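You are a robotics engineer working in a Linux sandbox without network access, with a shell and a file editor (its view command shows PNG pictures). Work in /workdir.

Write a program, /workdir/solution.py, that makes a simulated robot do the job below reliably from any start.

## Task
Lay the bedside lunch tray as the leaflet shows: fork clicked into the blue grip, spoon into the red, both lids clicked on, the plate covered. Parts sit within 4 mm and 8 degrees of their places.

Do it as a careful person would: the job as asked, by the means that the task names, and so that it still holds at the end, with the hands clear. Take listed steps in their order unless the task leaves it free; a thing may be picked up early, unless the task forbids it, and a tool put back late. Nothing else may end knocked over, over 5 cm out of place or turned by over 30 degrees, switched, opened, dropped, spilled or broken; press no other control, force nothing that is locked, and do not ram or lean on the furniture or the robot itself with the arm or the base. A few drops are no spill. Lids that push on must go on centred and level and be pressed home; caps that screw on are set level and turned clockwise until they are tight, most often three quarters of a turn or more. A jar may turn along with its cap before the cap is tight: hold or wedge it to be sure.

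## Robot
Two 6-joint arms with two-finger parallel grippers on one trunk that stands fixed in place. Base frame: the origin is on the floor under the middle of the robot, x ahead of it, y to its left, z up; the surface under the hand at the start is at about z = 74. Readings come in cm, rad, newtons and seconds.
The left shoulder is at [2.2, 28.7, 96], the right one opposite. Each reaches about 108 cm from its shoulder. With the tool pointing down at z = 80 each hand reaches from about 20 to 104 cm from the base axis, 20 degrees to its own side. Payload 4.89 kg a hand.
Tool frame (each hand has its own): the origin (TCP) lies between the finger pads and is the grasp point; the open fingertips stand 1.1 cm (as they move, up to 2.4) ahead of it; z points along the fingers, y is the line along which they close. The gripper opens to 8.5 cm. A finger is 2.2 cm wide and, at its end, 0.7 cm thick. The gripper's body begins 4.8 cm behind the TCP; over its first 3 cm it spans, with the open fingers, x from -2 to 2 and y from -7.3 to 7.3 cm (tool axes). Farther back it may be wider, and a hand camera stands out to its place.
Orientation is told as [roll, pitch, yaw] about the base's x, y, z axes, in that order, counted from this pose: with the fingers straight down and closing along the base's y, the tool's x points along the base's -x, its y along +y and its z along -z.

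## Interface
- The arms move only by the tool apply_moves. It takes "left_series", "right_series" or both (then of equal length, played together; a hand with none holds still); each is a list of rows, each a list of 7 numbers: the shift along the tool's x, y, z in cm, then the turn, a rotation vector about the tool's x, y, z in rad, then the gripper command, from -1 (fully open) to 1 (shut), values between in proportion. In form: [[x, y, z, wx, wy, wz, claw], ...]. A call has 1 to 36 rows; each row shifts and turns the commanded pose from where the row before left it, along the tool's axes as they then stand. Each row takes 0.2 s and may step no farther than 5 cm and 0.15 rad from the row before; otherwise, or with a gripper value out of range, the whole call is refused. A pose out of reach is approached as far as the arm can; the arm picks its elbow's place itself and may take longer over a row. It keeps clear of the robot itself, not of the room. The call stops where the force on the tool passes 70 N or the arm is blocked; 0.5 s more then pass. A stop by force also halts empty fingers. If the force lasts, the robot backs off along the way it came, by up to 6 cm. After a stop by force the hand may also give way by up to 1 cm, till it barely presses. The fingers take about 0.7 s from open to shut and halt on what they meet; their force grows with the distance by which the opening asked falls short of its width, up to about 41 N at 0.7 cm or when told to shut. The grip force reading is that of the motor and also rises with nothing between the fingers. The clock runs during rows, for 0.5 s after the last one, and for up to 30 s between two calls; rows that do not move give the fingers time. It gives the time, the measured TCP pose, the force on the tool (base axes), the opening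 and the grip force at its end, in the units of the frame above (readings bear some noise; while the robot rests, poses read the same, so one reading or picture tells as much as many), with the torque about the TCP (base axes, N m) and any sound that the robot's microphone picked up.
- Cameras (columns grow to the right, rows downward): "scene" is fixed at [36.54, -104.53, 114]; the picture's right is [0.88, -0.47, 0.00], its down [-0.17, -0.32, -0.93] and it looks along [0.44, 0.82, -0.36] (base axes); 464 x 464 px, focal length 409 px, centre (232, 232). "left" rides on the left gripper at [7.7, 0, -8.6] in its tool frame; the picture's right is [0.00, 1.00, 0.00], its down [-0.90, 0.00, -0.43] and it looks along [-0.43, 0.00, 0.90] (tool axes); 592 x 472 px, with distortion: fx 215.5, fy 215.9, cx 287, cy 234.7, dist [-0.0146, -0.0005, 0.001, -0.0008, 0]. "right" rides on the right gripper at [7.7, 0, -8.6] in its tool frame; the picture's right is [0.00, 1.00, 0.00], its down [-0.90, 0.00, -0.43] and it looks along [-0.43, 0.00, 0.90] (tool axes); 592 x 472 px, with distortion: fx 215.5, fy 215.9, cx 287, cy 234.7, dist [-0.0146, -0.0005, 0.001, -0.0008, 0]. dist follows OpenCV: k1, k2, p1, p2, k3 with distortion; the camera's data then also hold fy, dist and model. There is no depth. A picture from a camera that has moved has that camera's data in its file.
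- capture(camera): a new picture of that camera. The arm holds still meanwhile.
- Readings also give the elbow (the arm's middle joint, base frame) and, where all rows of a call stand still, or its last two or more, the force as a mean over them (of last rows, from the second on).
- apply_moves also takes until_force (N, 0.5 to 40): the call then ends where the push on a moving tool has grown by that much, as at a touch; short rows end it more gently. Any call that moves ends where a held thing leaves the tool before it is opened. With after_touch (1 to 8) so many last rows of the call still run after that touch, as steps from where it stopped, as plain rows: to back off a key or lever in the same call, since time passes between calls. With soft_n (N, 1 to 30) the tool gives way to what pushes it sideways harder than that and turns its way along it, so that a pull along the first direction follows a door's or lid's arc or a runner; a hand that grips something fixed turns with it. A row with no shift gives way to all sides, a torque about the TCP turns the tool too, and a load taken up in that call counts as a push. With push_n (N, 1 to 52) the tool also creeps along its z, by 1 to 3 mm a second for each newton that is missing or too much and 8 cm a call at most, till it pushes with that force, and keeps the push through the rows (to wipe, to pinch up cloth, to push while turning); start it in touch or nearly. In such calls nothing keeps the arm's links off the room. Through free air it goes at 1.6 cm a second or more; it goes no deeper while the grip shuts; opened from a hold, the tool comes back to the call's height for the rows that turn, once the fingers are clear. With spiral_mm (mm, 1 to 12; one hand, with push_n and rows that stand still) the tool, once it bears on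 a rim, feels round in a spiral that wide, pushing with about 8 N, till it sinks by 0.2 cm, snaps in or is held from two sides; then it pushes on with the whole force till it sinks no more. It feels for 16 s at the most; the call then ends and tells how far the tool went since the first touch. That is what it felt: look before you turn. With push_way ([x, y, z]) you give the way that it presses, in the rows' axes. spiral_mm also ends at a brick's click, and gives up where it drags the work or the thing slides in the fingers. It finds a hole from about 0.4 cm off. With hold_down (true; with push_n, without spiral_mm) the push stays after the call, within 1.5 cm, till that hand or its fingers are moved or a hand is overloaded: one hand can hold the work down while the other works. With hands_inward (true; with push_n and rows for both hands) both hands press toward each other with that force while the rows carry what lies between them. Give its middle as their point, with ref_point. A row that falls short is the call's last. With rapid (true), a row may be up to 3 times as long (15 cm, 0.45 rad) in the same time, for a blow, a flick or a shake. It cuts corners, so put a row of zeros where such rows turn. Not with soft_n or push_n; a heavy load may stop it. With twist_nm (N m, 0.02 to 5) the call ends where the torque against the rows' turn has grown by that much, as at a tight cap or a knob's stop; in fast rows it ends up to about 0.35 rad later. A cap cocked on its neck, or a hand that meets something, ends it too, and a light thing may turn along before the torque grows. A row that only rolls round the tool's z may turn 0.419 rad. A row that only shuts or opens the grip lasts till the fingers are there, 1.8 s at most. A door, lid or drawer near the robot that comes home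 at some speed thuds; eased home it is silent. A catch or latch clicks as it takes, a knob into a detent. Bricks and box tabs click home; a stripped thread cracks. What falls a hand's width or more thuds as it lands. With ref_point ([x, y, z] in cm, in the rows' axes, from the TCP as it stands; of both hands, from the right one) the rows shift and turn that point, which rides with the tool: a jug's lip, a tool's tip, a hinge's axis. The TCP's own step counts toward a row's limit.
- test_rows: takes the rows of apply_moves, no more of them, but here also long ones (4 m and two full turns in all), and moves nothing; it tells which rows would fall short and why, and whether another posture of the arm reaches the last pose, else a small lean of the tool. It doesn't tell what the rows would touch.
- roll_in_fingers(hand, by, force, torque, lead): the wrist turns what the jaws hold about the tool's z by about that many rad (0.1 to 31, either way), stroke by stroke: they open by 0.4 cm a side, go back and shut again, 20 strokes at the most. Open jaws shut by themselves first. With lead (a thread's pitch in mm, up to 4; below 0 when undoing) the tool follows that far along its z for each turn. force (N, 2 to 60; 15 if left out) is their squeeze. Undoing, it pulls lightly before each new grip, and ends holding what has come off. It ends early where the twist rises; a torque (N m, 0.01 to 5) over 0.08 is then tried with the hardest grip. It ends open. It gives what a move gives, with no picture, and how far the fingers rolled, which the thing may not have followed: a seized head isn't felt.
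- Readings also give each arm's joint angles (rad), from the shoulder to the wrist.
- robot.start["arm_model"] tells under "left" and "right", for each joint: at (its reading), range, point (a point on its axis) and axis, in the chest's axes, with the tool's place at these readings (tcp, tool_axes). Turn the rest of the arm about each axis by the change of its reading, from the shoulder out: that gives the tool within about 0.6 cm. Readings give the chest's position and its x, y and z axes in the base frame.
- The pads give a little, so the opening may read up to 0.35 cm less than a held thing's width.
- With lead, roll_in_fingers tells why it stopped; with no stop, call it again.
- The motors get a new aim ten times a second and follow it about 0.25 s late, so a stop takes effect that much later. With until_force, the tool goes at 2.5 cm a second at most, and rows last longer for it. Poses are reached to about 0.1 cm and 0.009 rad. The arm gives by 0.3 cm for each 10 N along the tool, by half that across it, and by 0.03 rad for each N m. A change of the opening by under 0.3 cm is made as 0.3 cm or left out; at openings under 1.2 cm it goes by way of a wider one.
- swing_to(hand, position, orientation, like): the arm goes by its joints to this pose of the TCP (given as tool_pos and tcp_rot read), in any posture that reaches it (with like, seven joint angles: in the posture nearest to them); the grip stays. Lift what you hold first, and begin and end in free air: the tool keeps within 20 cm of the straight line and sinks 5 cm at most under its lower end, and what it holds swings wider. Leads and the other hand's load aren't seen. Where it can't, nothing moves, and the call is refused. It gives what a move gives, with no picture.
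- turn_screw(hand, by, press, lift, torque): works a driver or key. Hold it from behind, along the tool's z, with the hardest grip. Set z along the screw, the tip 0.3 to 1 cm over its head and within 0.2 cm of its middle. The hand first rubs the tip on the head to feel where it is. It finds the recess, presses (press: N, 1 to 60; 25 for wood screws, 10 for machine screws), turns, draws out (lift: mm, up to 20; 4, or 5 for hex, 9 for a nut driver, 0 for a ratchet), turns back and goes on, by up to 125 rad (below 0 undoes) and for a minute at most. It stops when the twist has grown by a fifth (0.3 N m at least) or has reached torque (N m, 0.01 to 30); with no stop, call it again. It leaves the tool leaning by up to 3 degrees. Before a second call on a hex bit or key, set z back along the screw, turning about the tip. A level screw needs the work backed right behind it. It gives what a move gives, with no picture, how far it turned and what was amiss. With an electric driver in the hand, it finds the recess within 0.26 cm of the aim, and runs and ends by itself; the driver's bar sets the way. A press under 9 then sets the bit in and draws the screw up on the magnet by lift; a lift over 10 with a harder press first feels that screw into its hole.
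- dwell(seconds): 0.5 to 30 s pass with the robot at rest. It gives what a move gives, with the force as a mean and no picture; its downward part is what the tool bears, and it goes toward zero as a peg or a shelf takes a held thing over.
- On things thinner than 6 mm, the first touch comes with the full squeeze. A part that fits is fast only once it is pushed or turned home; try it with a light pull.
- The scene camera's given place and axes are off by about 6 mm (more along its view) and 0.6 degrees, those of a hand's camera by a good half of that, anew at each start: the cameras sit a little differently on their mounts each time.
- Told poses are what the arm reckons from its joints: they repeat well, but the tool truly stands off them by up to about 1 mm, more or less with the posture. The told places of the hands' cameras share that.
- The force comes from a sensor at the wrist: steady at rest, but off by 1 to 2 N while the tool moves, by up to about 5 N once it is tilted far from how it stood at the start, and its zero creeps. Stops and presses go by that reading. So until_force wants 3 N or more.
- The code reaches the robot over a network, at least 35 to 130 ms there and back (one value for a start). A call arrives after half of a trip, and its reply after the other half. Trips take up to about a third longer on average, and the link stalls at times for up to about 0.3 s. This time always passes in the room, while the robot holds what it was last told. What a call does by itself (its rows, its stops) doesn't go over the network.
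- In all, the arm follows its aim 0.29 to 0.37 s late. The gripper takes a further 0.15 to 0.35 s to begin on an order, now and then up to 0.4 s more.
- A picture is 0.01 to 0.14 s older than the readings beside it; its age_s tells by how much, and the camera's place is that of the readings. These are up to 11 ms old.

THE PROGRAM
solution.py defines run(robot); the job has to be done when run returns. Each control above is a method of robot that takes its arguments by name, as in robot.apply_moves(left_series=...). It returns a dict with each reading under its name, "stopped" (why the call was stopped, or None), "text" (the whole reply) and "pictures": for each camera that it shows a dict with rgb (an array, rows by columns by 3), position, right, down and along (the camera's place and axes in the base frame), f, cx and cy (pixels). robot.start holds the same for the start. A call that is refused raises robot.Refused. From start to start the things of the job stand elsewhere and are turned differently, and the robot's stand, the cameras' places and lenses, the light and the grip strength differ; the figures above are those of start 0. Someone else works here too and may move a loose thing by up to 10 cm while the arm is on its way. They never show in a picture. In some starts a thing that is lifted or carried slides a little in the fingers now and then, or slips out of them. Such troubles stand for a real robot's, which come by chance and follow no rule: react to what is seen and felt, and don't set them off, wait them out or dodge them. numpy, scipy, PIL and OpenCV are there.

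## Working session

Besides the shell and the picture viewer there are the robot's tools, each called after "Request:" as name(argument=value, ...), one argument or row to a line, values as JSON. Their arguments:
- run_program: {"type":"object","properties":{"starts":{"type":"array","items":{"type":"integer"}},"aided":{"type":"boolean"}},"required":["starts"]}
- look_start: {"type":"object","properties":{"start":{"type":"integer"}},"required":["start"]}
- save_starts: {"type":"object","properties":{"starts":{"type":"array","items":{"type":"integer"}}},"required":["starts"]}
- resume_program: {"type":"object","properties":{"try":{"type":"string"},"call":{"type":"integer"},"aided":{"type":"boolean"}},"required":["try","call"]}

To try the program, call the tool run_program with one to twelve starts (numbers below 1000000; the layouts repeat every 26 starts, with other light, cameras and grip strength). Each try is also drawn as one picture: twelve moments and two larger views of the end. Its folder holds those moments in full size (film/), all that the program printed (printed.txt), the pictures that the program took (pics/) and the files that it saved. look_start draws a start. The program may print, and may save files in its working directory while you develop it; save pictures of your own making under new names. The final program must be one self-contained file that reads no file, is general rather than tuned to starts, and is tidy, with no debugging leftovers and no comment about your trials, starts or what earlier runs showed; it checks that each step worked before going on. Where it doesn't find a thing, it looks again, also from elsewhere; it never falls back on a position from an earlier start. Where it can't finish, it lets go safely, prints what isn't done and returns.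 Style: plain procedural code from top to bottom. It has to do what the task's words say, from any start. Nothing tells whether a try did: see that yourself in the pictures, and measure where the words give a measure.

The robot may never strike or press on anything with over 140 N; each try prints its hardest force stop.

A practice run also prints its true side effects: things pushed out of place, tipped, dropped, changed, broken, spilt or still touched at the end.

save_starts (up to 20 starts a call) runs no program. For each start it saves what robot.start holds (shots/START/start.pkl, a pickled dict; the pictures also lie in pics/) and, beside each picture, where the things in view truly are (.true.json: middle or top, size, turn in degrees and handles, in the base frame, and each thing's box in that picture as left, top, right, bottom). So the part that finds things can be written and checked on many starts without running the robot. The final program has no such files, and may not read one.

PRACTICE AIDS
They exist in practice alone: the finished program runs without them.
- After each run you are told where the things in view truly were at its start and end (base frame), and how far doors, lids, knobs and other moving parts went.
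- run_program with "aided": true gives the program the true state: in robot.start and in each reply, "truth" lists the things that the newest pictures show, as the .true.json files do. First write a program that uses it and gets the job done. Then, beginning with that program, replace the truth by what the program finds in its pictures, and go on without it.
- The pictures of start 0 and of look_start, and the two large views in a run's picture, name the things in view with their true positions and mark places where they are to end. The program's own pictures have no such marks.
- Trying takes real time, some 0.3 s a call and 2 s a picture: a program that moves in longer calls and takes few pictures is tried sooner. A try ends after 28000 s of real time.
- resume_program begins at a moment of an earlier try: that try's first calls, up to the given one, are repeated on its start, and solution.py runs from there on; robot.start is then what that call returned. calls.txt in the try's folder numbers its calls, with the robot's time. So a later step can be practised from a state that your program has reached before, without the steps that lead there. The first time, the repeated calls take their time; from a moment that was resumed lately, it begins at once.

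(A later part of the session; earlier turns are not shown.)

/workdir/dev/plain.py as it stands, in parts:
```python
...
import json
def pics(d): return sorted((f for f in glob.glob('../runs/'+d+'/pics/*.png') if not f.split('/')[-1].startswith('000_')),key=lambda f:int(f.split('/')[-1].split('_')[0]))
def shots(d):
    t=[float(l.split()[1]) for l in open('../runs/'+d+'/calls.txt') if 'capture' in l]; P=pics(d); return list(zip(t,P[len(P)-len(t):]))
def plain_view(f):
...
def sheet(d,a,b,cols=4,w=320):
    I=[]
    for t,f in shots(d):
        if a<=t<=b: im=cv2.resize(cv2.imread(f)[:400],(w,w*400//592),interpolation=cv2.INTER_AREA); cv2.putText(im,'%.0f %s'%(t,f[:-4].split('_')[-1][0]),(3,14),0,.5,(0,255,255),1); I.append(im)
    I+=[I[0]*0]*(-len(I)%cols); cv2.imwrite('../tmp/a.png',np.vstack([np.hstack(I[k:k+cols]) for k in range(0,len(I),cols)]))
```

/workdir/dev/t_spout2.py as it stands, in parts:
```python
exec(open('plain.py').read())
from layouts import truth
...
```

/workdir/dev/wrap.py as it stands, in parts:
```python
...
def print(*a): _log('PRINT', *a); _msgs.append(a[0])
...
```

```bash
cd /workdir/dev; cat > ends_045.txt <<'E'
1056: 72.7 7.8 75.5 -89;68.6 18.2 76.3 -89;65.1 -6.9 77.1 2;80.8 -4.6 77.2 -91;82.6 6.7 76.9 47;82.4 14.2 76.2 -76;68.6 18.2 79.9 -3;80.9 -4.7 79.7 99;82.5 22.4 77.2 -89;64.7 5.9 76.6 90;64.8 1.0 76.6 -89;71.6 6.0 76.7 91;71.4 1.2 76.5 91;65.1 -6.9 80.2 -119;80.9 -4.7 85.0 -90
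1057: 65.7 1.6 75.5 -89;61.6 12.1 76.3 -90;57.9 -13.1 77.1 -175;73.7 -10.8 77.2 -90;75.6 0.6 76.9 -90;75.5 7.9 76.2 114;61.6 11.9 79.9 -92;73.8 -10.7 79.7 66;75.5 16.1 77.2 -89;57.7 -0.2 76.6 -90;57.7 -5.0 76.6 -89;64.6 -0.2 76.8 90;64.3 -4.9 76.5 91;57.9 -13.1 80.2 -88;73.8 -10.7 85.0 -89
1058: 69.5 0.2 75.5 -91;65.8 10.7 76.3 -92;61.2 -14.2 77.1 -175;77.0 -12.4 77.2 89;79.2 -1.2 76.9 172;79.4 6.3 76.2 34;65.7 10.7 79.9 140;77.0 -12.3 79.7 -140;79.8 14.4 77.2 -91;61.4 -1.4 76.6 88;61.2 -6.3 76.6 89;68.3 -1.5 76.7 89;67.9 -6.4 76.5 89;61.2 -14.2 80.2 -157;77.0 -12.3 85.0 -89
1059: 69.4 6.5 75.5 -89;65.3 16.9 76.3 -89;61.6 -8.2 77.1 171;77.3 -5.8 77.2 -89;79.1 5.4 76.9 101;79.1 12.8 76.2 97;65.2 17.0 79.9 2;77.3 -5.7 79.7 27;79.3 21.0 77.2 -89;61.3 4.7 76.6 91;61.3 -0.2 76.6 -89;68.2 4.8 76.8 91;67.9 -0.1 76.5 91;61.6 -8.2 80.2 -2;77.3 -5.7 85.0 -92
1060: 74.1 4.8 75.5 -90;70.0 15.1 76.3 -89;66.1 -9.8 77.1 -107;81.9 -7.7 77.2 -90;83.8 3.5 76.9 -10;83.9 11.0 76.2 -136;70.1 15.1 79.9 -180;82.0 -7.8 79.7 166;84.1 19.2 77.2 -90;66.0 3.0 76.6 90;66.0 -1.8 76.6 -90;72.9 3.0 76.8 90;72.6 -1.8 76.5 90;66.1 -9.8 80.2 -142;82.0 -7.8 85.0 -90
1061: 74.5 -10.0 75.5 -90;70.5 0.6 76.3 -89;66.6 -24.7 77.1 -179;82.4 -22.4 77.2 90;84.3 -11.3 76.9 -86;84.4 -3.8 76.2 87;70.5 0.5 79.9 -89;82.4 -22.5 79.7 -109;84.5 4.5 77.2 -90;66.5 -11.8 76.6 91;66.4 -16.6 76.6 -90;73.4 -11.7 76.8 91;73.0 -16.6 76.5 90;66.6 -24.7 80.2 -5;82.4 -22.5 85.0 -89
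1080: 62.7 4.7 75.5 95;67.8 -5.4 76.3 96;69.3 20.1 77.1 -19;53.8 16.5 77.2 -84;52.9 4.9 76.9 -160;53.6 -2.4 76.2 -58;67.7 -5.4 79.9 138;53.9 16.6 79.7 -61;54.1 -10.7 77.2 -84;70.6 7.3 76.6 95;70.1 12.0 76.6 -85;63.7 6.7 76.8 -85;63.6 11.3 76.5 -84;69.3 20.1 80.2 -165;53.9 16.6 85.0 93
1094: 74.7 3.5 75.5 91;79.0 -6.9 76.3 91;82.6 18.3 77.1 83;66.8 16.0 77.2 -89;65.0 4.6 76.9 20;65.0 -2.8 76.2 133;79.0 -6.8 79.9 140;66.9 16.1 79.7 -84;65.0 -11.1 77.2 -89;82.8 5.4 76.6 -90;82.7 10.2 76.6 -89;75.9 5.3 76.7 -89;76.1 10.1 76.5 -89;82.6 18.3 80.2 178;66.9 16.1 85.0 91
E
python3 ends.py ends_045.txt; grep -l "could not be grasped" ../runs/0[2-4]*/printed.txt | wc -l; grep -h "could not be grasped" ../runs/0{28,29,31,37,38,39,40,43,45}*/printed.txt
python3 - <<'E'
exec(open('plain.py').read())
I=[]
for d,t0 in (('045_start1059',559),('045_start1060',647),('045_start1080',642)):
    S=shots(d); k=max(i for i,(t,f) in enumerate(S) if t<t0); row=[]
    for t,f in S[k-2:k+2]:
        im=cv2.resize(cv2.imread(f)[:400],(385,260),interpolation=cv2.INTER_AREA); cv2.putText(im,'%s %.0f'%(d[-4:],t),(3,14),0,.5,(0,255,255),1); row.append(im)
    I.append(np.hstack(row))
    print(d,[l.split()[1] for l in open('../runs/'+d+'/calls.txt') if S[k][0]-.1<float(l.split()[1])<t0+1])
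cv2.imwrite('../tmp/a.png',np.vstack(I))
E
```

```text
1056 OK  worst mm: beaker 2.3 | deg: holder 2.0 | height mm: fork 0.5
1057 OK  worst mm: card 1.8 | deg: plate 1.0 | height mm: fork 0.5
1058 OK  worst mm: beaker 1.6 | deg: spoutlid 2.0 | height mm: fork 0.5
1059 OK  worst mm: card 2.3 | deg: spoutlid 3.0 | height mm: fork 0.5
1060 OK  worst mm: plate 2.2 | deg: plate 1.0 | height mm: fork 0.5
1061 OK  worst mm: holder 1.4 | deg: plate 1.0 | height mm: fork 0.5
1080 OK  worst mm: plate 2.0 | deg: spoutlid 2.0 | height mm: fork 0.5
1094 OK  worst mm: beaker 3.2 | deg: blue 1.0 | height mm: fork 0.5
10
581 s: the plate could not be grasped
195 s: the red grip could not be grasped
1167 s: the bowl lid could not be grasped
579 s: the bowl could not be grasped
452 s: the cup could not be grasped
1270 s: the plate could not be grasped
559 s: the plate could not be grasped
647 s: the cover could not be grasped
642 s: the bowl could not be grasped
045_start1059 ['548.7', '548.8', '552.5', '553.6', '555.4', '557.2', '559.0']
045_start1060 ['636.1', '639.5', '640.6', '641.7', '643.5', '645.4', '647.1']
045_start1080 ['637.4', '637.4', '640.6', '642.3']
```

View /workdir/tmp/a.png

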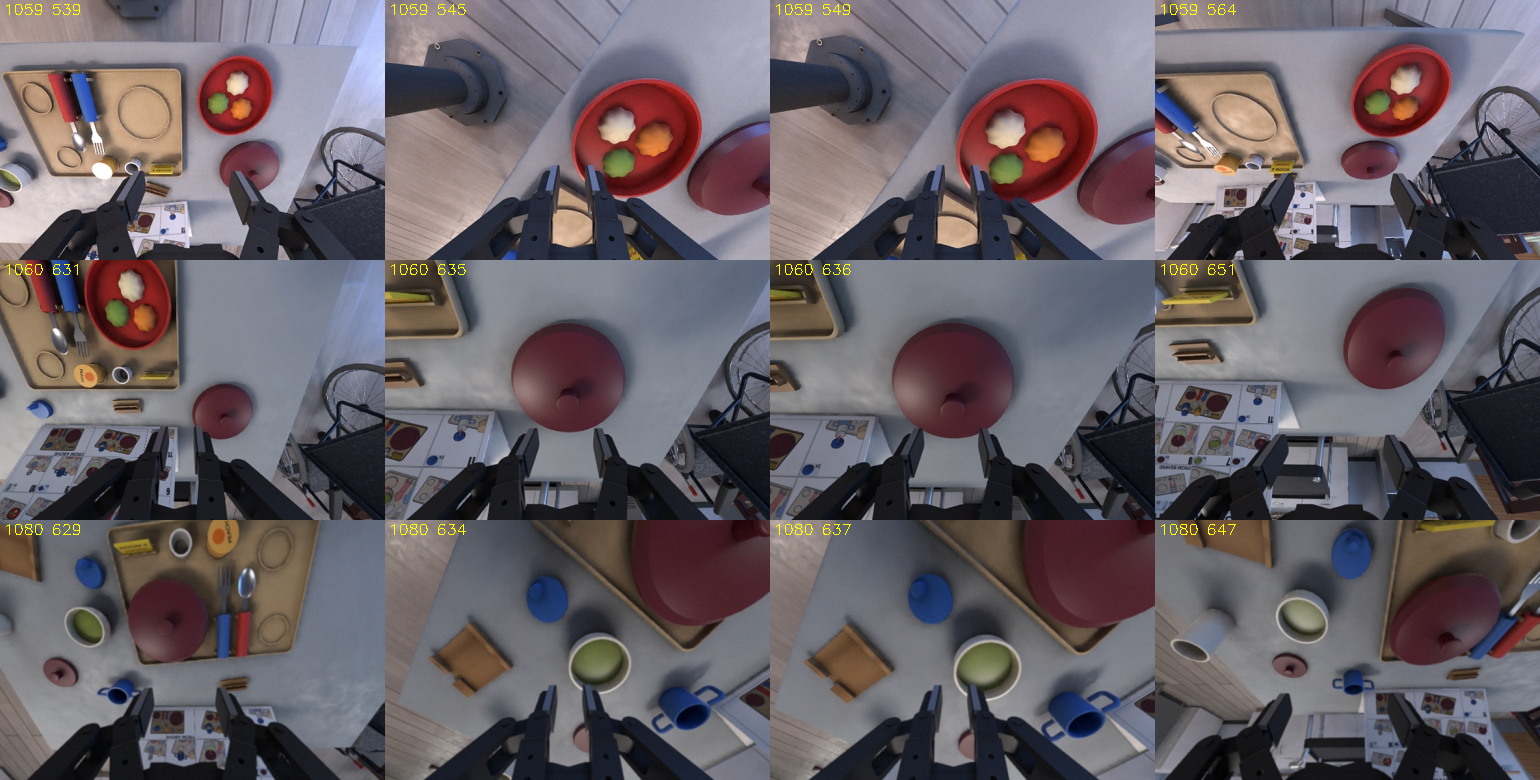

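Request:
run_program(
  starts=[1062,1063,1064,1065,1066,1069,1070,1071],
)

```text
start 1062: the program ran to its end; ended at 1352 s after 671 calls; force stops 0; side effects: none; picture: runs/046_start1062/film.png
truly, at the start (base frame, cm): bedside tray middle [70.6, 5.4, 75.5], turned -90.0 degrees; lipped plate middle [62.1, 38.8, 75.6], turned -95.0 degrees; pea soup bowl middle [89.1, -23.3, 76.3], turned -86.0 degrees; two-handled holder middle [77.8, -24.9, 76.5], turned -88.0 degrees; peach dessert pot middle [78.2, -39.0, 76.2], turned 19.0 degrees; tablet cup middle [91.0, 7.0, 75.5], turned -53.0 degrees; plate cover middle [90.1, 39.8, 76.8], turned -161.0 degrees; feeding beaker middle [52.2, -41.2, 78.6], turned -178.0 degrees; diet card middle [92.0, 22.4, 77.3], turned -85.0 degrees; weighted grip middle [75.3, 32.2, 79.0], turned 37.0 degrees; weighted grip middle [70.6, 53.1, 79.0], turned 116.0 degrees; short fork middle [63.9, -39.7, 75.8], turned 1.0 degrees; short spoon middle [68.9, -39.3, 75.5], turned 1.0 degrees; soup bowl lid middle [95.4, -37.2, 75.5], turned 10.0 degrees; spout lid middle [68.4, -20.1, 75.7], turned 2.0 degrees; cutlery rest middle [66.4, -38.9, 74.7], turned -89.0 degrees
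truly, at the end (base frame, cm): bedside tray middle [70.6, 5.2, 75.5], turned -90.0 degrees; lipped plate middle [66.7, 15.9, 76.3], turned -91.0 degrees; pea soup bowl middle [62.6, -9.4, 77.1], turned -88.0 degrees; two-handled holder middle [78.4, -7.4, 77.2], turned -94.0 degrees; peach dessert pot middle [80.4, 3.9, 76.9], turned 15.0 degrees; tablet cup middle [80.5, 11.4, 76.2], turned -84.0 degrees; plate cover middle [66.7, 15.7, 79.9], turned -162.0 degrees; feeding beaker middle [78.4, -7.5, 79.7], turned 177.0 degrees; diet card middle [80.7, 19.7, 77.2], turned -90.0 degrees; weighted grip middle [62.5, 3.4, 76.6], turned 90.0 degrees; weighted grip middle [62.5, -1.4, 76.6], turned 90.0 degrees; short fork middle [69.4, 3.4, 76.8], turned 90.0 degrees; short spoon middle [69.1, -1.4, 76.5], turned 90.0 degrees; soup bowl lid middle [62.6, -9.4, 80.2], turned 11.0 degrees; spout lid middle [78.4, -7.5, 85.0], turned -90.0 degrees; cutlery rest middle [66.3, -38.9, 74.7], turned -89.0 degrees
1096 s: the beaker does not go into its place
the tray is laid

start 1063: the program ran to its end; ended at 998 s after 521 calls; force stops 0; side effects: none; picture: runs/046_start1063/film.png
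truly, at the start (base frame, cm): bedside tray middle [69.0, 6.5, 75.5], turned -86.0 degrees; lipped plate middle [62.7, 40.9, 75.6], turned -175.0 degrees; pea soup bowl middle [84.0, -22.7, 76.3], turned -92.0 degrees; two-handled holder middle [68.4, -24.5, 76.5], turned -89.0 degrees; peach dessert pot middle [91.7, 10.4, 76.2], turned -180.0 degrees; tablet cup middle [93.5, -21.8, 75.5], turned 51.0 degrees; plate cover middle [88.5, 44.2, 76.8], turned -142.0 degrees; feeding beaker middle [59.8, -20.7, 78.6], turned 12.0 degrees; diet card middle [91.6, 23.6, 77.3], turned -96.0 degrees; weighted grip middle [55.6, 53.6, 79.0], turned 126.0 degrees; weighted grip middle [70.5, 60.1, 79.0], turned 172.0 degrees; short fork middle [55.8, -36.8, 75.8], turned -7.0 degrees; short spoon middle [60.8, -37.1, 75.5], turned -7.0 degrees; soup bowl lid middle [84.5, -39.9, 75.5], turned -154.0 degrees; spout lid middle [69.4, -49.1, 75.7], turned -87.0 degrees; cutlery rest middle [58.4, -36.4, 74.7], turned -97.0 degrees
truly, at the end (base frame, cm): bedside tray middle [69.0, 6.5, 75.5], turned -86.0 degrees; lipped plate middle [64.3, 16.7, 76.3], turned -87.0 degrees; pea soup bowl middle [62.1, -8.7, 77.1], turned -90.0 degrees; two-handled holder middle [77.7, -5.5, 77.2], turned -86.0 degrees; peach dessert pot middle [78.9, 6.0, 76.9], turned -178.0 degrees; tablet cup middle [78.4, 13.4, 76.2], turned 94.0 degrees; plate cover middle [64.4, 16.7, 79.9], turned -138.0 degrees; feeding beaker middle [77.8, -5.6, 79.7], turned 16.0 degrees; diet card middle [78.0, 21.6, 77.2], turned -87.0 degrees; weighted grip middle [61.0, 4.2, 76.6], turned 94.0 degrees; weighted grip middle [61.4, -0.5, 76.6], turned 93.0 degrees; short fork middle [67.9, 4.7, 76.7],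 turned 94.0 degrees; short spoon middle [68.0, -0.1, 76.5], turned 94.0 degrees; soup bowl lid middle [62.1, -8.7, 80.2], turned -150.0 degrees; spout lid middle [77.8, -5.6, 85.0], turned -85.0 degrees; cutlery rest middle [58.3, -36.4, 74.7], turned -97.0 degrees
the tray is laid

start 1064: the program ran to its end; ended at 1070 s after 550 calls; force stops 0; side effects: none; picture: runs/046_start1064/film.png
truly, at the start (base frame, cm): bedside tray middle [66.7, -5.8, 75.5], turned -89.0 degrees; lipped plate middle [62.9, 27.8, 75.6], turned -85.0 degrees; pea soup bowl middle [91.3, -22.6, 76.3], turned -108.0 degrees; two-handled holder middle [72.8, -34.5, 76.5], turned -90.0 degrees; peach dessert pot middle [92.2, -3.7, 76.2], turned 88.0 degrees; tablet cup middle [90.7, -36.4, 75.5], turned 134.0 degrees; plate cover middle [94.5, 29.1, 76.8], turned -2.0 degrees; feeding beaker middle [81.5, -40.1, 78.6], turned -2.0 degrees; diet card middle [92.2, 5.4, 77.3], turned -82.0 degrees; weighted grip middle [56.9, 43.8, 79.0], turned -86.0 degrees; weighted grip middle [78.0, 35.7, 79.0], turned 134.0 degrees; short fork middle [56.2, -48.1, 75.8], turned -19.0 degrees; short spoon middle [61.1, -49.4, 75.5], turned -19.0 degrees; soup bowl lid middle [103.2, -46.5, 75.5], turned -122.0 degrees; spout lid middle [59.0, -36.1, 75.7], turned -83.0 degrees; cutlery rest middle [58.8, -48.2, 74.7], turned -109.0 degrees
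truly, at the end (base frame, cm): bedside tray middle [66.7, -5.8, 75.5], turned -89.0 degrees; lipped plate middle [62.6, 4.5, 76.3], turned -89.0 degrees; pea soup bowl middle [59.1, -20.5, 77.1], turned -108.0 degrees; two-handled holder middle [74.8, -18.2, 77.2], turned -89.0 degrees; peach dessert pot middle [76.6, -6.9, 76.9], turned 79.0 degrees; tablet cup middle [76.5, 0.6, 76.2], turned 135.0 degrees; plate cover middle [62.8, 4.5, 79.9], turned -1.0 degrees; feeding beaker middle [74.9, -18.2, 79.7], turned -2.0 degrees; diet card middle [76.5, 8.9, 77.2], turned -89.0 degrees; weighted grip middle [58.7, -7.7, 76.6], turned -89.0 degrees; weighted grip middle [58.9, -12.5, 76.6], turned 91.0 degrees; short fork middle [65.6, -7.6, 76.8], turned 91.0 degrees; short spoon middle [65.5, -12.4, 76.5], turned 91.0 degrees; soup bowl lid middle [59.1, -20.5, 80.2], turned -121.0 degrees; spout lid middle [74.9, -18.2, 85.0], turned -88.0 degrees; cutlery rest middle [58.9, -48.2, 74.7], turned -109.0 degrees
the tray is laid

start 1065: the program ran to its end; ended at 1153 s after 567 calls; force stops 0; side effects: none; picture: runs/046_start1065/film.png
truly, at the start (base frame, cm): bedside tray middle [69.5, -10.0, 75.5], turned -90.0 degrees; lipped plate middle [59.0, 27.7, 75.6], turned 72.0 degrees; pea soup bowl middle [84.5, -40.4, 76.3], turned 21.0 degrees; two-handled holder middle [72.5, -43.8, 76.5], turned -88.0 degrees; peach dessert pot middle [101.2, -37.4, 76.2], turned -59.0 degrees; tablet cup middle [88.7, -27.9, 75.5], turned 102.0 degrees; plate cover middle [90.1, 24.1, 76.8], turned -3.0 degrees; feeding beaker middle [96.9, -55.4, 78.6], turned -157.0 degrees; diet card middle [89.8, -2.0, 77.3], turned -88.0 degrees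; weighted grip middle [76.9, 36.9, 79.0], turned 100.0 degrees; weighted grip middle [71.3, 44.4, 79.0], turned 148.0 degrees; short fork middle [56.9, -53.4, 75.8], turned 8.0 degrees; short spoon middle [61.8, -52.5, 75.5], turned 8.0 degrees; soup bowl lid middle [71.6, -60.0, 75.5], turned 76.0 degrees; spout lid middle [63.4, -39.4, 75.7], turned -83.0 degrees; cutlery rest middle [59.3, -52.4, 74.7], turned -82.0 degrees
truly, at the end (base frame, cm): bedside tray middle [69.5, -10.0, 75.5], turned -90.0 degrees; lipped plate middle [65.5, 0.5, 76.3], turned -89.0 degrees; pea soup bowl middle [61.5, -24.5, 77.1], turned 21.0 degrees; two-handled holder middle [77.3, -22.6, 77.2], turned -90.0 degrees; peach dessert pot middle [79.4, -11.2, 76.9], turned -78.0 degrees; tablet cup middle [79.3, -3.8, 76.2], turned 73.0 degrees; plate cover middle [65.6, 0.4, 79.9], turned -3.0 degrees; feeding beaker middle [77.3, -22.6, 79.7], turned -156.0 degrees; diet card middle [79.5, 4.5, 77.2], turned -90.0 degrees; weighted grip middle [61.4, -11.8, 76.6], turned 90.0 degrees; weighted grip middle [61.4, -16.5, 76.6], turned -90.0 degrees; short fork middle [68.3, -11.7, 76.8], turned 90.0 degrees; short spoon middle [68.0, -16.5, 76.5], turned 90.0 degrees; soup bowl lid middle [61.5, -24.5, 80.2], turned 77.0 degrees; spout lid middle [77.3, -22.6, 85.0], turned -91.0 degrees; cutlery rest middle [59.3, -52.4, 74.7], turned -82.0 degrees
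706 s: the bowl fell from the fingers
881 s: the holder is not where it was
the tray is laid

start 1066: the program ran to its end; ended at 937 s after 480 calls; force stops 0; side effects: none; picture: runs/046_start1066/film.png
truly, at the start (base frame, cm): bedside tray middle [73.7, -13.2, 75.5], turned -92.0 degrees; lipped plate middle [68.0, 17.0, 75.6], turned -90.0 degrees; pea soup bowl middle [94.9, -39.3, 76.3], turned -8.0 degrees; two-handled holder middle [80.7, -41.9, 76.5], turned -101.0 degrees; peach dessert pot middle [109.6, -44.4, 76.2], turned -67.0 degrees; tablet cup middle [89.3, 12.1, 75.5], turned 108.0 degrees; plate cover middle [93.8, 28.8, 76.8], turned 51.0 degrees; feeding beaker middle [85.6, -60.9, 78.6], turned 171.0 degrees; diet card middle [98.2, -3.3, 77.3], turned -111.0 degrees; weighted grip middle [71.8, 35.3, 79.0], turned 36.0 degrees; weighted grip middle [63.0, 31.4, 79.0], turned 16.0 degrees; short fork middle [60.7, -57.3, 75.8], turned 12.0 degrees; short spoon middle [65.6, -56.0, 75.5], turned 12.0 degrees; soup bowl lid middle [102.1, -57.3, 75.5], turned -160.0 degrees; spout lid middle [68.2, -39.2, 75.7], turned -118.0 degrees; cutlery rest middle [63.0, -56.1, 74.7], turned -78.0 degrees
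truly, at the end (base frame, cm): bedside tray middle [73.7, -13.2, 75.5], turned -91.0 degrees; lipped plate middle [70.1, -2.6, 76.3], turned -92.0 degrees; pea soup bowl middle [65.4, -27.7, 77.1], turned -11.0 degrees; two-handled holder middle [81.3, -25.9, 77.2], turned -91.0 degrees; peach dessert pot middle [83.4, -14.7, 76.9], turned -69.0 degrees; tablet cup middle [83.7, -7.3, 76.2], turned 107.0 degrees; plate cover middle [70.2, -2.7, 79.9], turned 49.0 degrees; feeding beaker middle [81.4, -25.9, 79.7], turned 170.0 degrees; diet card middle [84.1, 1.0, 77.2], turned -92.0 degrees; weighted grip middle [65.6, -14.9, 76.6], turned -92.0 degrees; weighted grip middle [65.5, -19.5, 76.6], turned -92.0 degrees; short fork middle [72.5, -15.1, 76.7], turned 88.0 degrees; short spoon middle [72.1, -19.7, 76.5], turned 88.0 degrees; soup bowl lid middle [65.4, -27.7, 80.2], turned -162.0 degrees; spout lid middle [81.4, -25.9, 85.0], turned -90.0 degrees; cutlery rest middle [63.0, -56.1, 74.7], turned -78.0 degrees
the tray is laid

start 1069: the program ran to its end; ended at 1261 s after 681 calls; force stops 0; side effects: none; picture: runs/046_start1069/film.png
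truly, at the start (base frame, cm): bedside tray middle [72.0, -9.6, 75.5], turned -94.0 degrees; lipped plate middle [68.9, 25.4, 75.6], turned 88.0 degrees; pea soup bowl middle [106.0, -41.1, 76.3], turned 47.0 degrees; two-handled holder middle [73.1, -54.2, 76.5], turned 163.0 degrees; peach dessert pot middle [92.6, -22.6, 76.2], turned 108.0 degrees; tablet cup middle [92.5, -13.1, 75.5], turned 70.0 degrees; plate cover middle [94.4, 25.8, 76.8], turned -61.0 degrees; feeding beaker middle [84.8, -62.7, 78.6], turned 69.0 degrees; diet card middle [99.1, -3.4, 77.3], turned -78.0 degrees; weighted grip middle [73.0, 45.6, 79.0], turned 6.0 degrees; weighted grip middle [80.6, 46.6, 79.0], turned -173.0 degrees; short fork middle [61.5, -39.6, 75.8], turned -16.0 degrees; short spoon middle [66.4, -40.7, 75.5], turned -16.0 degrees; soup bowl lid middle [90.2, -45.0, 75.5], turned 27.0 degrees; spout lid middle [77.8, -38.4, 75.7], turned -33.0 degrees; cutlery rest middle [64.1, -39.6, 74.7], turned -106.0 degrees
truly, at the end (base frame, cm): bedside tray middle [71.8, -9.6, 75.5], turned -94.0 degrees; lipped plate middle [68.6, 1.0, 76.3], turned -95.0 degrees; pea soup bowl middle [62.9, -23.6, 77.1], turned 44.0 degrees; two-handled holder middle [78.8, -22.6, 77.2], turned 86.0 degrees; peach dessert pot middle [81.6, -11.4, 76.9], turned 105.0 degrees; tablet cup middle [82.1, -4.1, 76.2], turned 96.0 degrees; plate cover middle [68.7, 1.1, 79.9], turned -65.0 degrees; feeding beaker middle [78.9, -22.6, 79.7], turned 66.0 degrees; diet card middle [82.8, 4.2, 77.2], turned -94.0 degrees; weighted grip middle [63.6, -10.8, 76.6], turned -95.0 degrees; weighted grip middle [63.3, -15.7, 76.6], turned -94.0 degrees; short fork middle [70.5, -11.3, 76.7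], turned 86.0 degrees; short spoon middle [69.9, -16.1, 76.5], turned 86.0 degrees; soup bowl lid middle [62.9, -23.6, 80.2], turned 22.0 degrees; spout lid middle [78.9, -22.6, 85.0], turned -93.0 degrees; cutlery rest middle [64.1, -39.6, 74.7], turned -106.0 degrees
502 s: the spoon did not click into its grip
812 s: the plate fell from the fingers
the tray is laid

start 1070: the program ran to its end; ended at 903 s after 471 calls; force stops 0; side effects: none; picture: runs/046_start1070/film.png
truly, at the start (base frame, cm): bedside tray middle [68.9, -9.8, 75.5], turned -89.0 degrees; lipped plate middle [62.9, 25.5, 75.6], turned -178.0 degrees; pea soup bowl middle [82.5, -38.9, 76.3], turned 11.0 degrees; two-handled holder middle [73.0, -60.8, 76.5], turned -28.0 degrees; peach dessert pot middle [89.7, -5.6, 76.2], turned -9.0 degrees; tablet cup middle [92.9, -23.0, 75.5], turned 144.0 degrees; plate cover middle [84.4, 21.9, 76.8], turned -89.0 degrees; feeding beaker middle [83.0, -50.9, 78.6], turned -8.0 degrees; diet card middle [89.8, 6.8, 77.3], turned -107.0 degrees; weighted grip middle [53.9, 13.5, 79.0], turned -177.0 degrees; weighted grip middle [83.8, 36.4, 79.0], turned -33.0 degrees; short fork middle [55.3, -53.4, 75.8], turned 3.0 degrees; short spoon middle [60.3, -52.9, 75.5], turned 3.0 degrees; soup bowl lid middle [104.1, -43.5, 75.5], turned -136.0 degrees; spout lid middle [67.9, -44.7, 75.7], turned 66.0 degrees; cutlery rest middle [57.8, -52.6, 74.7], turned -87.0 degrees
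truly, at the end (base frame, cm): bedside tray middle [68.9, -9.8, 75.5], turned -89.0 degrees; lipped plate middle [64.8, 0.6, 76.3], turned -91.0 degrees; pea soup bowl middle [61.3, -24.6, 77.1], turned 15.0 degrees; two-handled holder middle [77.1, -22.2, 77.2], turned -89.0 degrees; peach dessert pot middle [78.8, -10.8, 76.9], turned -6.0 degrees; tablet cup middle [78.7, -3.3, 76.2], turned -165.0 degrees; plate cover middle [64.7, 0.5, 79.9], turned -89.0 degrees; feeding beaker middle [77.1, -22.2, 79.7], turned -5.0 degrees; diet card middle [78.7, 4.8, 77.2], turned -89.0 degrees; weighted grip middle [60.9, -11.7, 76.6], turned 90.0 degrees; weighted grip middle [61.0, -16.6, 76.6], turned 91.0 degrees; short fork middle [67.8, -11.6, 76.7], turned 91.0 degrees; short spoon middle [67.6, -16.5, 76.5], turned 91.0 degrees; soup bowl lid middle [61.3, -24.6, 80.2], turned -135.0 degrees; spout lid middle [77.1, -22.2, 85.0], turned -91.0 degrees; cutlery rest middle [57.8, -52.6, 74.7], turned -87.0 degrees
the tray is laid

start 1071: the program ran to its end; ended at 1105 s after 561 calls; force stops 0; side effects: none; picture: runs/046_start1071/film.png
truly, at the start (base frame, cm): bedside tray middle [79.5, -10.0, 75.5], turned -90.0 degrees; lipped plate middle [72.6, 24.3, 75.6], turned -81.0 degrees; pea soup bowl middle [94.8, -36.5, 76.3], turned -9.0 degrees; two-handled holder middle [81.4, -39.7, 76.5], turned -84.0 degrees; peach dessert pot middle [99.0, -11.7, 76.2], turned -83.0 degrees; tablet cup middle [86.3, 16.2, 75.5], turned -80.0 degrees; plate cover middle [95.1, 32.0, 76.8], turned -9.0 degrees; feeding beaker middle [102.6, -50.9, 78.6], turned 154.0 degrees; diet card middle [100.0, 11.3, 77.3], turned -93.0 degrees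; weighted grip middle [75.4, 38.2, 79.0], turned -52.0 degrees; weighted grip middle [65.5, 41.0, 79.0], turned 132.0 degrees; short fork middle [67.7, -52.9, 75.8], turned -23.0 degrees; short spoon middle [72.5, -54.5, 75.5], turned -23.0 degrees; soup bowl lid middle [92.3, -48.9, 75.5], turned -80.0 degrees; spout lid middle [67.8, -37.6, 75.7], turned -90.0 degrees; cutlery rest middle [70.3, -53.1, 74.7], turned -113.0 degrees
truly, at the end (base frame, cm): bedside tray middle [79.5, -10.0, 75.5], turned -90.0 degrees; lipped plate middle [75.6, 0.4, 76.3], turned -91.0 degrees; pea soup bowl middle [71.5, -24.7, 77.1], turned -9.0 degrees; two-handled holder middle [87.4, -22.5, 77.2], turned -90.0 degrees; peach dessert pot middle [89.4, -11.2, 76.9], turned -79.0 degrees; tablet cup middle [89.3, -3.9, 76.2], turned -77.0 degrees; plate cover middle [75.6, 0.4, 79.9], turned -8.0 degrees; feeding beaker middle [87.3, -22.6, 79.7], turned 155.0 degrees; diet card middle [89.6, 4.5, 77.2], turned -90.0 degrees; weighted grip middle [71.4, -11.9, 76.6], turned 90.0 degrees; weighted grip middle [71.4, -16.6, 76.6], turned 90.0 degrees; short fork middle [78.3, -11.9, 76.7], turned 90.0 degrees; short spoon middle [78.0, -16.5, 76.5], turned 90.0 degrees; soup bowl lid middle [71.5, -24.7, 80.2], turned -81.0 degrees; spout lid middle [87.3, -22.6, 85.0], turned -91.0 degrees; cutlery rest middle [70.3, -53.1, 74.7], turned -113.0 degrees
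136 s: the blue grip fell from the fingers
829 s: the holder is not where it was
the tray is laid
```

```bash
cd /workdir/dev; cat > ends_046.txt <<'E'
1062: 70.6 5.2 75.5 -90;66.7 15.9 76.3 -91;62.6 -9.4 77.1 -88;78.4 -7.4 77.2 -94;80.4 3.9 76.9 15;80.5 11.4 76.2 -84;66.7 15.7 79.9 -162;78.4 -7.5 79.7 177;80.7 19.7 77.2 -90;62.5 3.4 76.6 90;62.5 -1.4 76.6 90;69.4 3.4 76.8 90;69.1 -1.4 76.5 90;62.6 -9.4 80.2 11;78.4 -7.5 85.0 -90
1063: 69.0 6.5 75.5 -86;64.3 16.7 76.3 -87;62.1 -8.7 77.1 -90;77.7 -5.5 77.2 -86;78.9 6.0 76.9 -178;78.4 13.4 76.2 94;64.4 16.7 79.9 -138;77.8 -5.6 79.7 16;78.0 21.6 77.2 -87;61.0 4.2 76.6 94;61.4 -0.5 76.6 93;67.9 4.7 76.7 94;68.0 -0.1 76.5 94;62.1 -8.7 80.2 -150;77.8 -5.6 85.0 -85
1064: 66.7 -5.8 75.5 -89;62.6 4.5 76.3 -89;59.1 -20.5 77.1 -108;74.8 -18.2 77.2 -89;76.6 -6.9 76.9 79;76.5 0.6 76.2 135;62.8 4.5 79.9 -1;74.9 -18.2 79.7 -2;76.5 8.9 77.2 -89;58.7 -7.7 76.6 -89;58.9 -12.5 76.6 91;65.6 -7.6 76.8 91;65.5 -12.4 76.5 91;59.1 -20.5 80.2 -121;74.9 -18.2 85.0 -88
1065: 69.5 -10.0 75.5 -90;65.5 0.5 76.3 -89;61.5 -24.5 77.1 21;77.3 -22.6 77.2 -90;79.4 -11.2 76.9 -78;79.3 -3.8 76.2 73;65.6 0.4 79.9 -3;77.3 -22.6 79.7 -156;79.5 4.5 77.2 -90;61.4 -11.8 76.6 90;61.4 -16.5 76.6 -90;68.3 -11.7 76.8 90;68.0 -16.5 76.5 90;61.5 -24.5 80.2 77;77.3 -22.6 85.0 -91
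1066: 73.7 -13.2 75.5 -91.5;70.1 -2.6 76.3 -92;65.4 -27.7 77.1 -11;81.3 -25.9 77.2 -91;83.4 -14.7 76.9 -69;83.7 -7.3 76.2 107;70.2 -2.7 79.9 49;81.4 -25.9 79.7 170;84.1 1.0 77.2 -92;65.6 -14.9 76.6 -92;65.5 -19.5 76.6 -92;72.5 -15.1 76.7 88;72.1 -19.7 76.5 88;65.4 -27.7 80.2 -162;81.4 -25.9 85.0 -90
1069: 71.8 -9.6 75.5 -94;68.6 1.0 76.3 -95;62.9 -23.6 77.1 44;78.8 -22.6 77.2 86;81.6 -11.4 76.9 105;82.1 -4.1 76.2 96;68.7 1.1 79.9 -65;78.9 -22.6 79.7 66;82.8 4.2 77.2 -94;63.6 -10.8 76.6 -95;63.3 -15.7 76.6 -94;70.5 -11.3 76.7 86;69.9 -16.1 76.5 86;62.9 -23.6 80.2 22;78.9 -22.6 85.0 -93
1070: 68.9 -9.8 75.5 -89;64.8 0.6 76.3 -91;61.3 -24.6 77.1 15;77.1 -22.2 77.2 -89;78.8 -10.8 76.9 -6;78.7 -3.3 76.2 -165;64.7 0.5 79.9 -89;77.1 -22.2 79.7 -5;78.7 4.8 77.2 -89;60.9 -11.7 76.6 90;61.0 -16.6 76.6 91;67.8 -11.6 76.7 91;67.6 -16.5 76.5 91;61.3 -24.6 80.2 -135;77.1 -22.2 85.0 -91
1071: 79.5 -10.0 75.5 -90;75.6 0.4 76.3 -91;71.5 -24.7 77.1 -9;87.4 -22.5 77.2 -90;89.4 -11.2 76.9 -79;89.3 -3.9 76.2 -77;75.6 0.4 79.9 -8;87.3 -22.6 79.7 155;89.6 4.5 77.2 -90;71.4 -11.9 76.6 90;71.4 -16.6 76.6 90;78.3 -11.9 76.7 90;78.0 -16.5 76.5 90;71.5 -24.7 80.2 -81;87.3 -22.6 85.0 -91
E
sed -i 's/75.5 -91.5;/75.5 -91;/' ends_046.txt; python3 ends.py ends_046.txt; python3 - <<'E'
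exec(open('plain.py').read())
I=[]
for d in sorted(glob.glob('../runs/04[56]_*')):
    d=os.path.basename(d); t,f=shots(d)[-4]
    im=cv2.resize(cv2.imread(f)[:330,60:530],(385,270),interpolation=cv2.INTER_AREA); cv2.putText(im,d[-4:],(3,14),0,.55,(0,255,255),2); I.append(im)
cv2.imwrite('../tmp/a.png',np.vstack([np.hstack(I[k:k+4]) for k in range(0,16,4)]))
E
```

```text
1062 OK  worst mm: plate 2.2 | deg: holder 4.0 | height mm: fork 0.5
1063 OK  worst mm: beaker 2.3 | deg: plate 1.0 | height mm: fork 0.5
1064 OK  worst mm: cover 3.1 | deg: spoutlid 1.0 | height mm: fork 0.5
1065 OK  worst mm: cover 1.4 | deg: plate 1.0 | height mm: fork 0.5
1066 OK  worst mm: cover 3.2 | deg: plate 1.0 | height mm: fork 0.5
1069 OK  worst mm: beaker 1.9 | deg: plate 1.0 | height mm: fork 0.5
1070 OK  worst mm: holder 1.9 | deg: plate 2.0 | height mm: fork 0.5
1071 OK  worst mm: plate 1.4 | deg: plate 1.0 | height mm: fork 0.5
```

View /workdir/tmp/a.png

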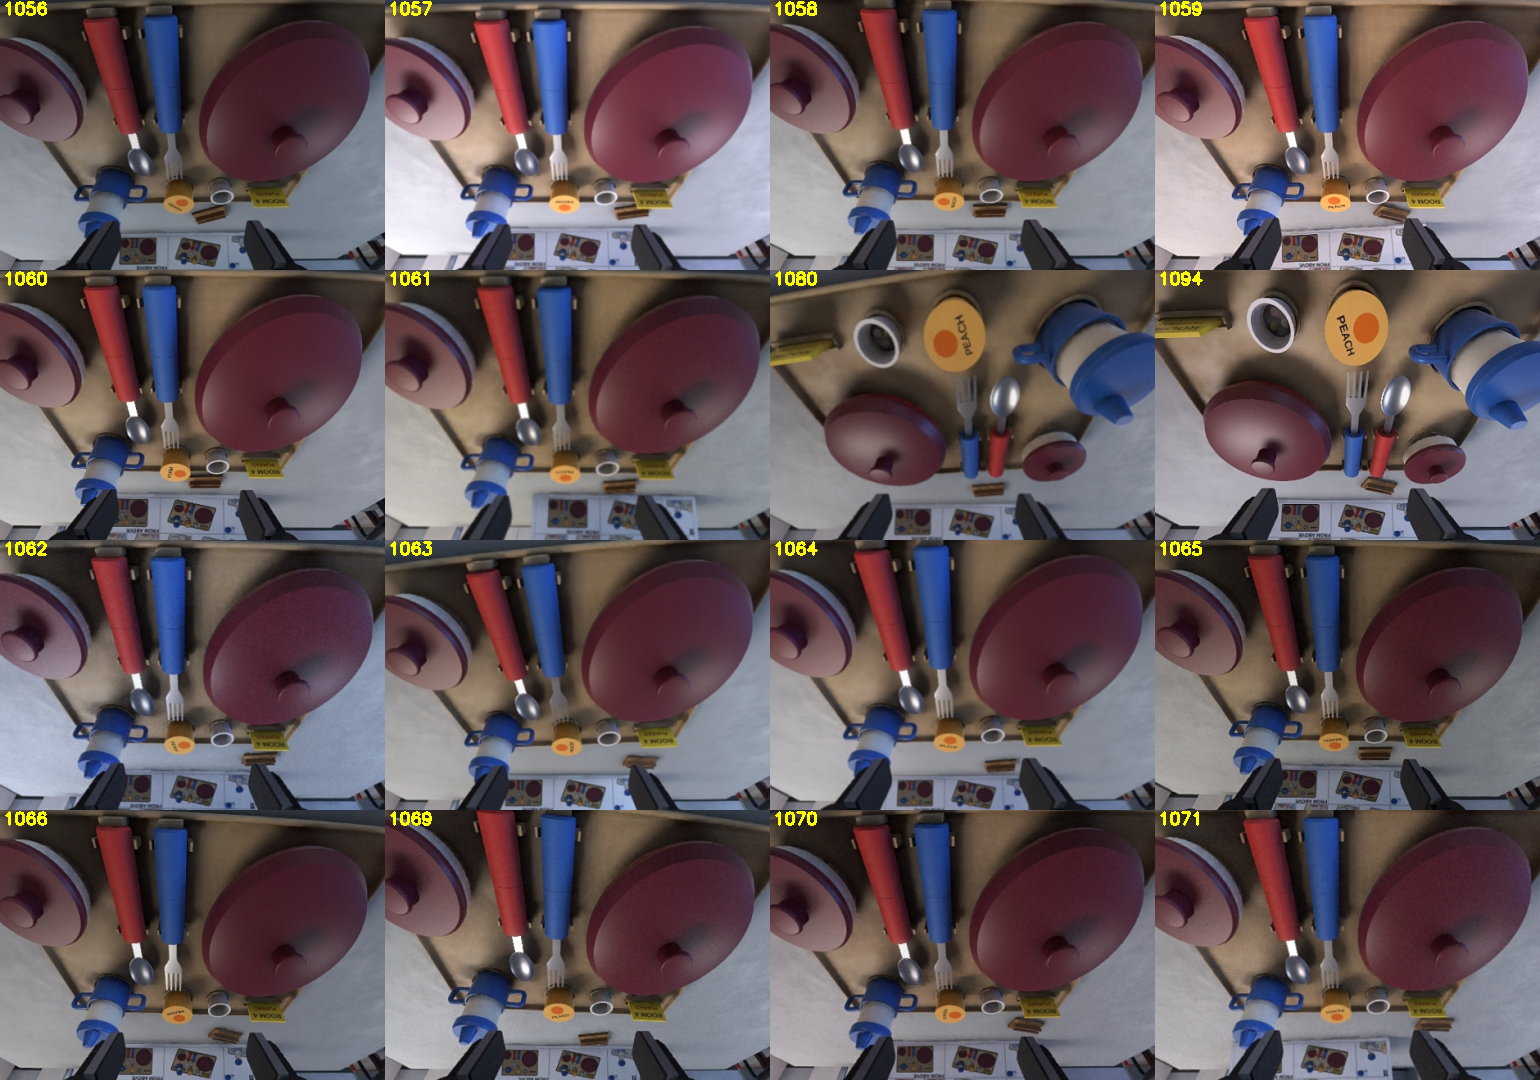

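```bash
cd /workdir; cmp solution.py runs/046_start1071/solution.py && cmp solution.py runs/045_start1056/solution.py && echo same; python3 -m pyflakes solution.py; grep -n -i "start [0-9]\|trial\|debug\|earlier run\|open(\|pickle\|imwrite\|truth" solution.py; head -30 solution.py; cd dev; python3 - <<'E'
exec(open('plain.py').read())
I=[]
for d,ts in (('046_start1069',None),('046_start1062',None)):
    S=shots(d); print(d,[round(t) for t,f in S if (290<t<640 if '1069' in d else 940<t<1230)])
E
```

```text
same
848:    trials = np.random.default_rng(0).normal(size=(100 * np.count_nonzero(spread), 6)) * spread
849:    trials[0] = 0
852:        frames = about @ twist(share * trials) @ inv(about) @ frame
914:        trial, trial_mounts = changed(values)
916:            ((project(view, place(trial, points), view["camera"] @ trial_mounts[view["hand"]]) - found) * across).sum(1)
"""Lay the bedside lunch tray in the order of its leaflet.

Lengths are in cm and poses are 4 x 4 matrices in the base frame. A part's own
frame has z up and its origin under its middle; the tray's x points to the
diner's right and its y away from the diner. A step that goes wrong raises
RuntimeError, and is then tried again from what the cameras show.
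"""
import cv2
import numpy as np
from scipy.ndimage import gaussian_filter1d, maximum_filter1d
from scipy.spatial.transform import Rotation

TABLE = 74.0
SIDE = {"left": 1, "right": -1}
OTHER = {"left": "right", "right": "left"}
inv = np.linalg.inv
norm = np.linalg.norm

STATE = {}  # the robot, its newest reading, the jaw commands and the cameras' calibration
WORLD = {}  # name -> pose of every thing that has been found
HELD = {}  # hand -> (name, pose of that part in the tool frame)
LAID = []  # the parts that lie in their places on the tray


# ------------------------------------------------------------------- poses

def pose(x=0.0, y=0.0, z=0.0, yaw=0.0, pitch=0.0, roll=0.0):
    """Make a pose from a position and angles in degrees."""
    result = np.eye(4)
    result[:3, :3] = Rotation.from_euler("xyz", [roll, pitch, yaw], degrees=True).as_matrix()
046_start1069 [292, 303, 313, 323, 329, 331, 338, 356, 381, 394, 398, 400, 410, 426, 433, 439, 444, 449, 455, 502, 512, 515, 520, 524, 532, 535, 541, 544, 552, 553, 559, 561, 563, 566, 572, 579, 588, 592, 594, 627, 636, 639]
046_start1062 [946, 958, 970, 981, 990, 1001, 1011, 1021, 1032, 1043, 1055, 1064, 1068, 1080, 1092, 1115, 1120, 1124, 1130, 1140, 1143, 1149, 1153, 1162, 1166, 1171, 1179, 1190, 1196, 1200, 1207, 1213, 1228]
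python3.13: No module named pyflakes
```

```bash
cd /workdir/dev; cat build.sh; python3 - <<'E'
exec(open('plain.py').read())
I=[]
for d,ts in (('046_start1069',(338,356,381,455,502,594)),('046_start1062',(946,970,1011,1055,1092,1228))):
    S=shots(d)
    for t0 in ts:
        t,f=min(S,key=lambda s:abs(s[0]-t0)); im=cv2.resize(cv2.imread(f)[110:370,160:420],(390,390),interpolation=cv2.INTER_CUBIC); cv2.putText(im,'%s %.0f'%(d[-4:],t),(3,14),0,.55,(0,255,255),2); I.append(im)
cv2.imwrite('../tmp/a.png',np.vstack([np.hstack(I[k:k+4]) for k in range(0,12,4)]))
E
```

```text
#!/bin/bash
cd /workdir; cat src/a_model.py src/b_plan.py src/c_move.py src/d_see.py src/e_task.py $@ > solution.py; python -m pyflakes solution.py 2>/dev/null; python -c "import ast;ast.parse(open('solution.py').read())"; wc -l solution.py
```

View /workdir/tmp/a.png

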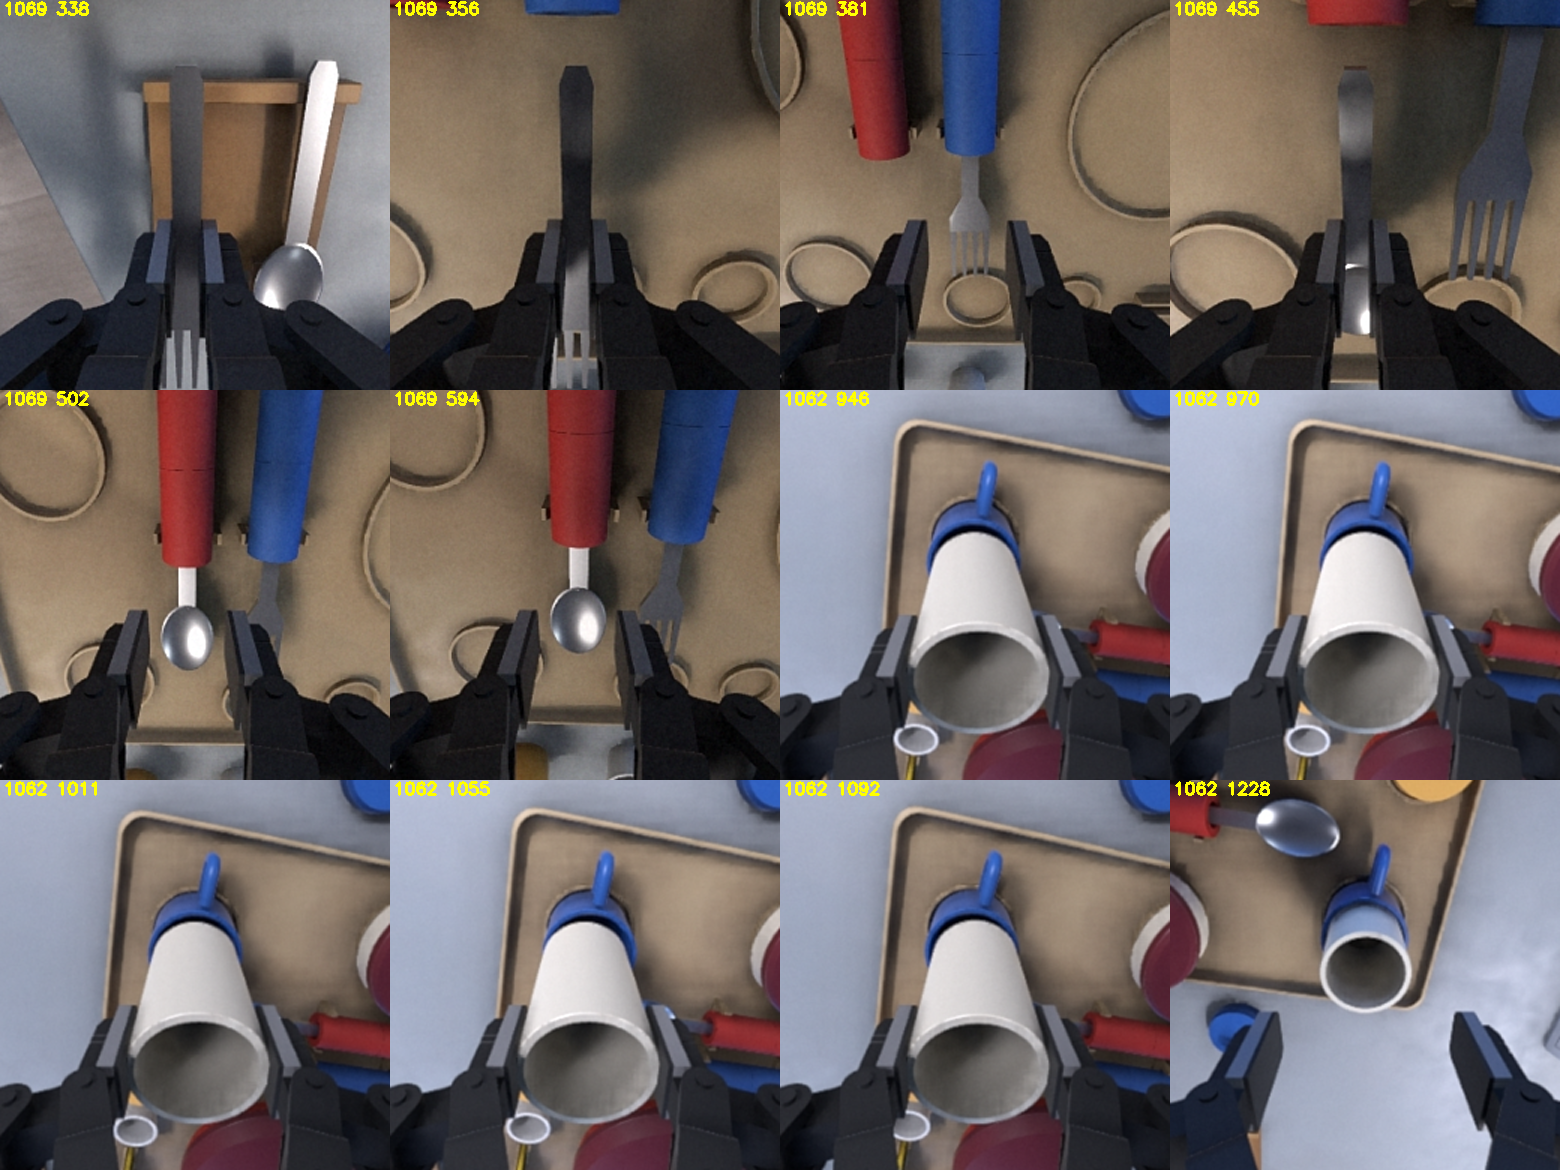

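```bash
cd /workdir; python3 - <<'E'
import ast,builtins,symtable
src=open('solution.py').read(); tree=ast.parse(src); top=symtable.symtable(src,'s','exec')
defined={s.get_name() for s in top.get_symbols() if s.is_assigned() or s.is_imported() or s.is_namespace()}
loads={n.id for n in ast.walk(tree) if isinstance(n,ast.Name) and isinstance(n.ctx,ast.Load)}
def walk(t):
    yield t
    for c in t.get_children(): yield from walk(c)
print('undefined',{s.get_name() for t in walk(top) for s in t.get_symbols() if s.is_global() and s.is_referenced()}-defined-set(dir(builtins)))
print('unused top-level',defined-loads-{'run'})
for f in tree.body:
    if isinstance(f,ast.FunctionDef):
        st={n.id for n in ast.walk(f) if isinstance(n,ast.Name) and isinstance(n.ctx,ast.Store)}|{a.arg for a in f.args.args}
        ld={n.id for n in ast.walk(f) if isinstance(n,ast.Name) and isinstance(n.ctx,ast.Load)}
        if st-ld-{'_'}: print(f.name,st-ld-{'_'})
E
grep -n "print(" solution.py; cmp solution.py runs/046_start1071/solution.py && echo "final = tested"; cat runs/04[56]_*/printed.txt | grep " s: " | cut -d: -f2 | sort | uniq -c
```

```text
undefined set()
unused top-level set()
blend {'y', 'x'}
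1678:        print("%.0f s: %s" % (STATE["reading"]["t"], problem))
1713:    print("not done: " + ", ".join(left_over) if left_over else "the tray is laid")
final = tested
      1  the beaker does not go into its place
      1  the beaker fell from the fingers
      2  the blue grip fell from the fingers
      1  the bowl could not be grasped
      1  the bowl fell from the fingers
      1  the cover could not be grasped
      1  the cover is not where it was
      2  the holder is not where it was
      1  the plate could not be grasped
      1  the plate fell from the fingers
      1  the spoon did not click into its grip
```

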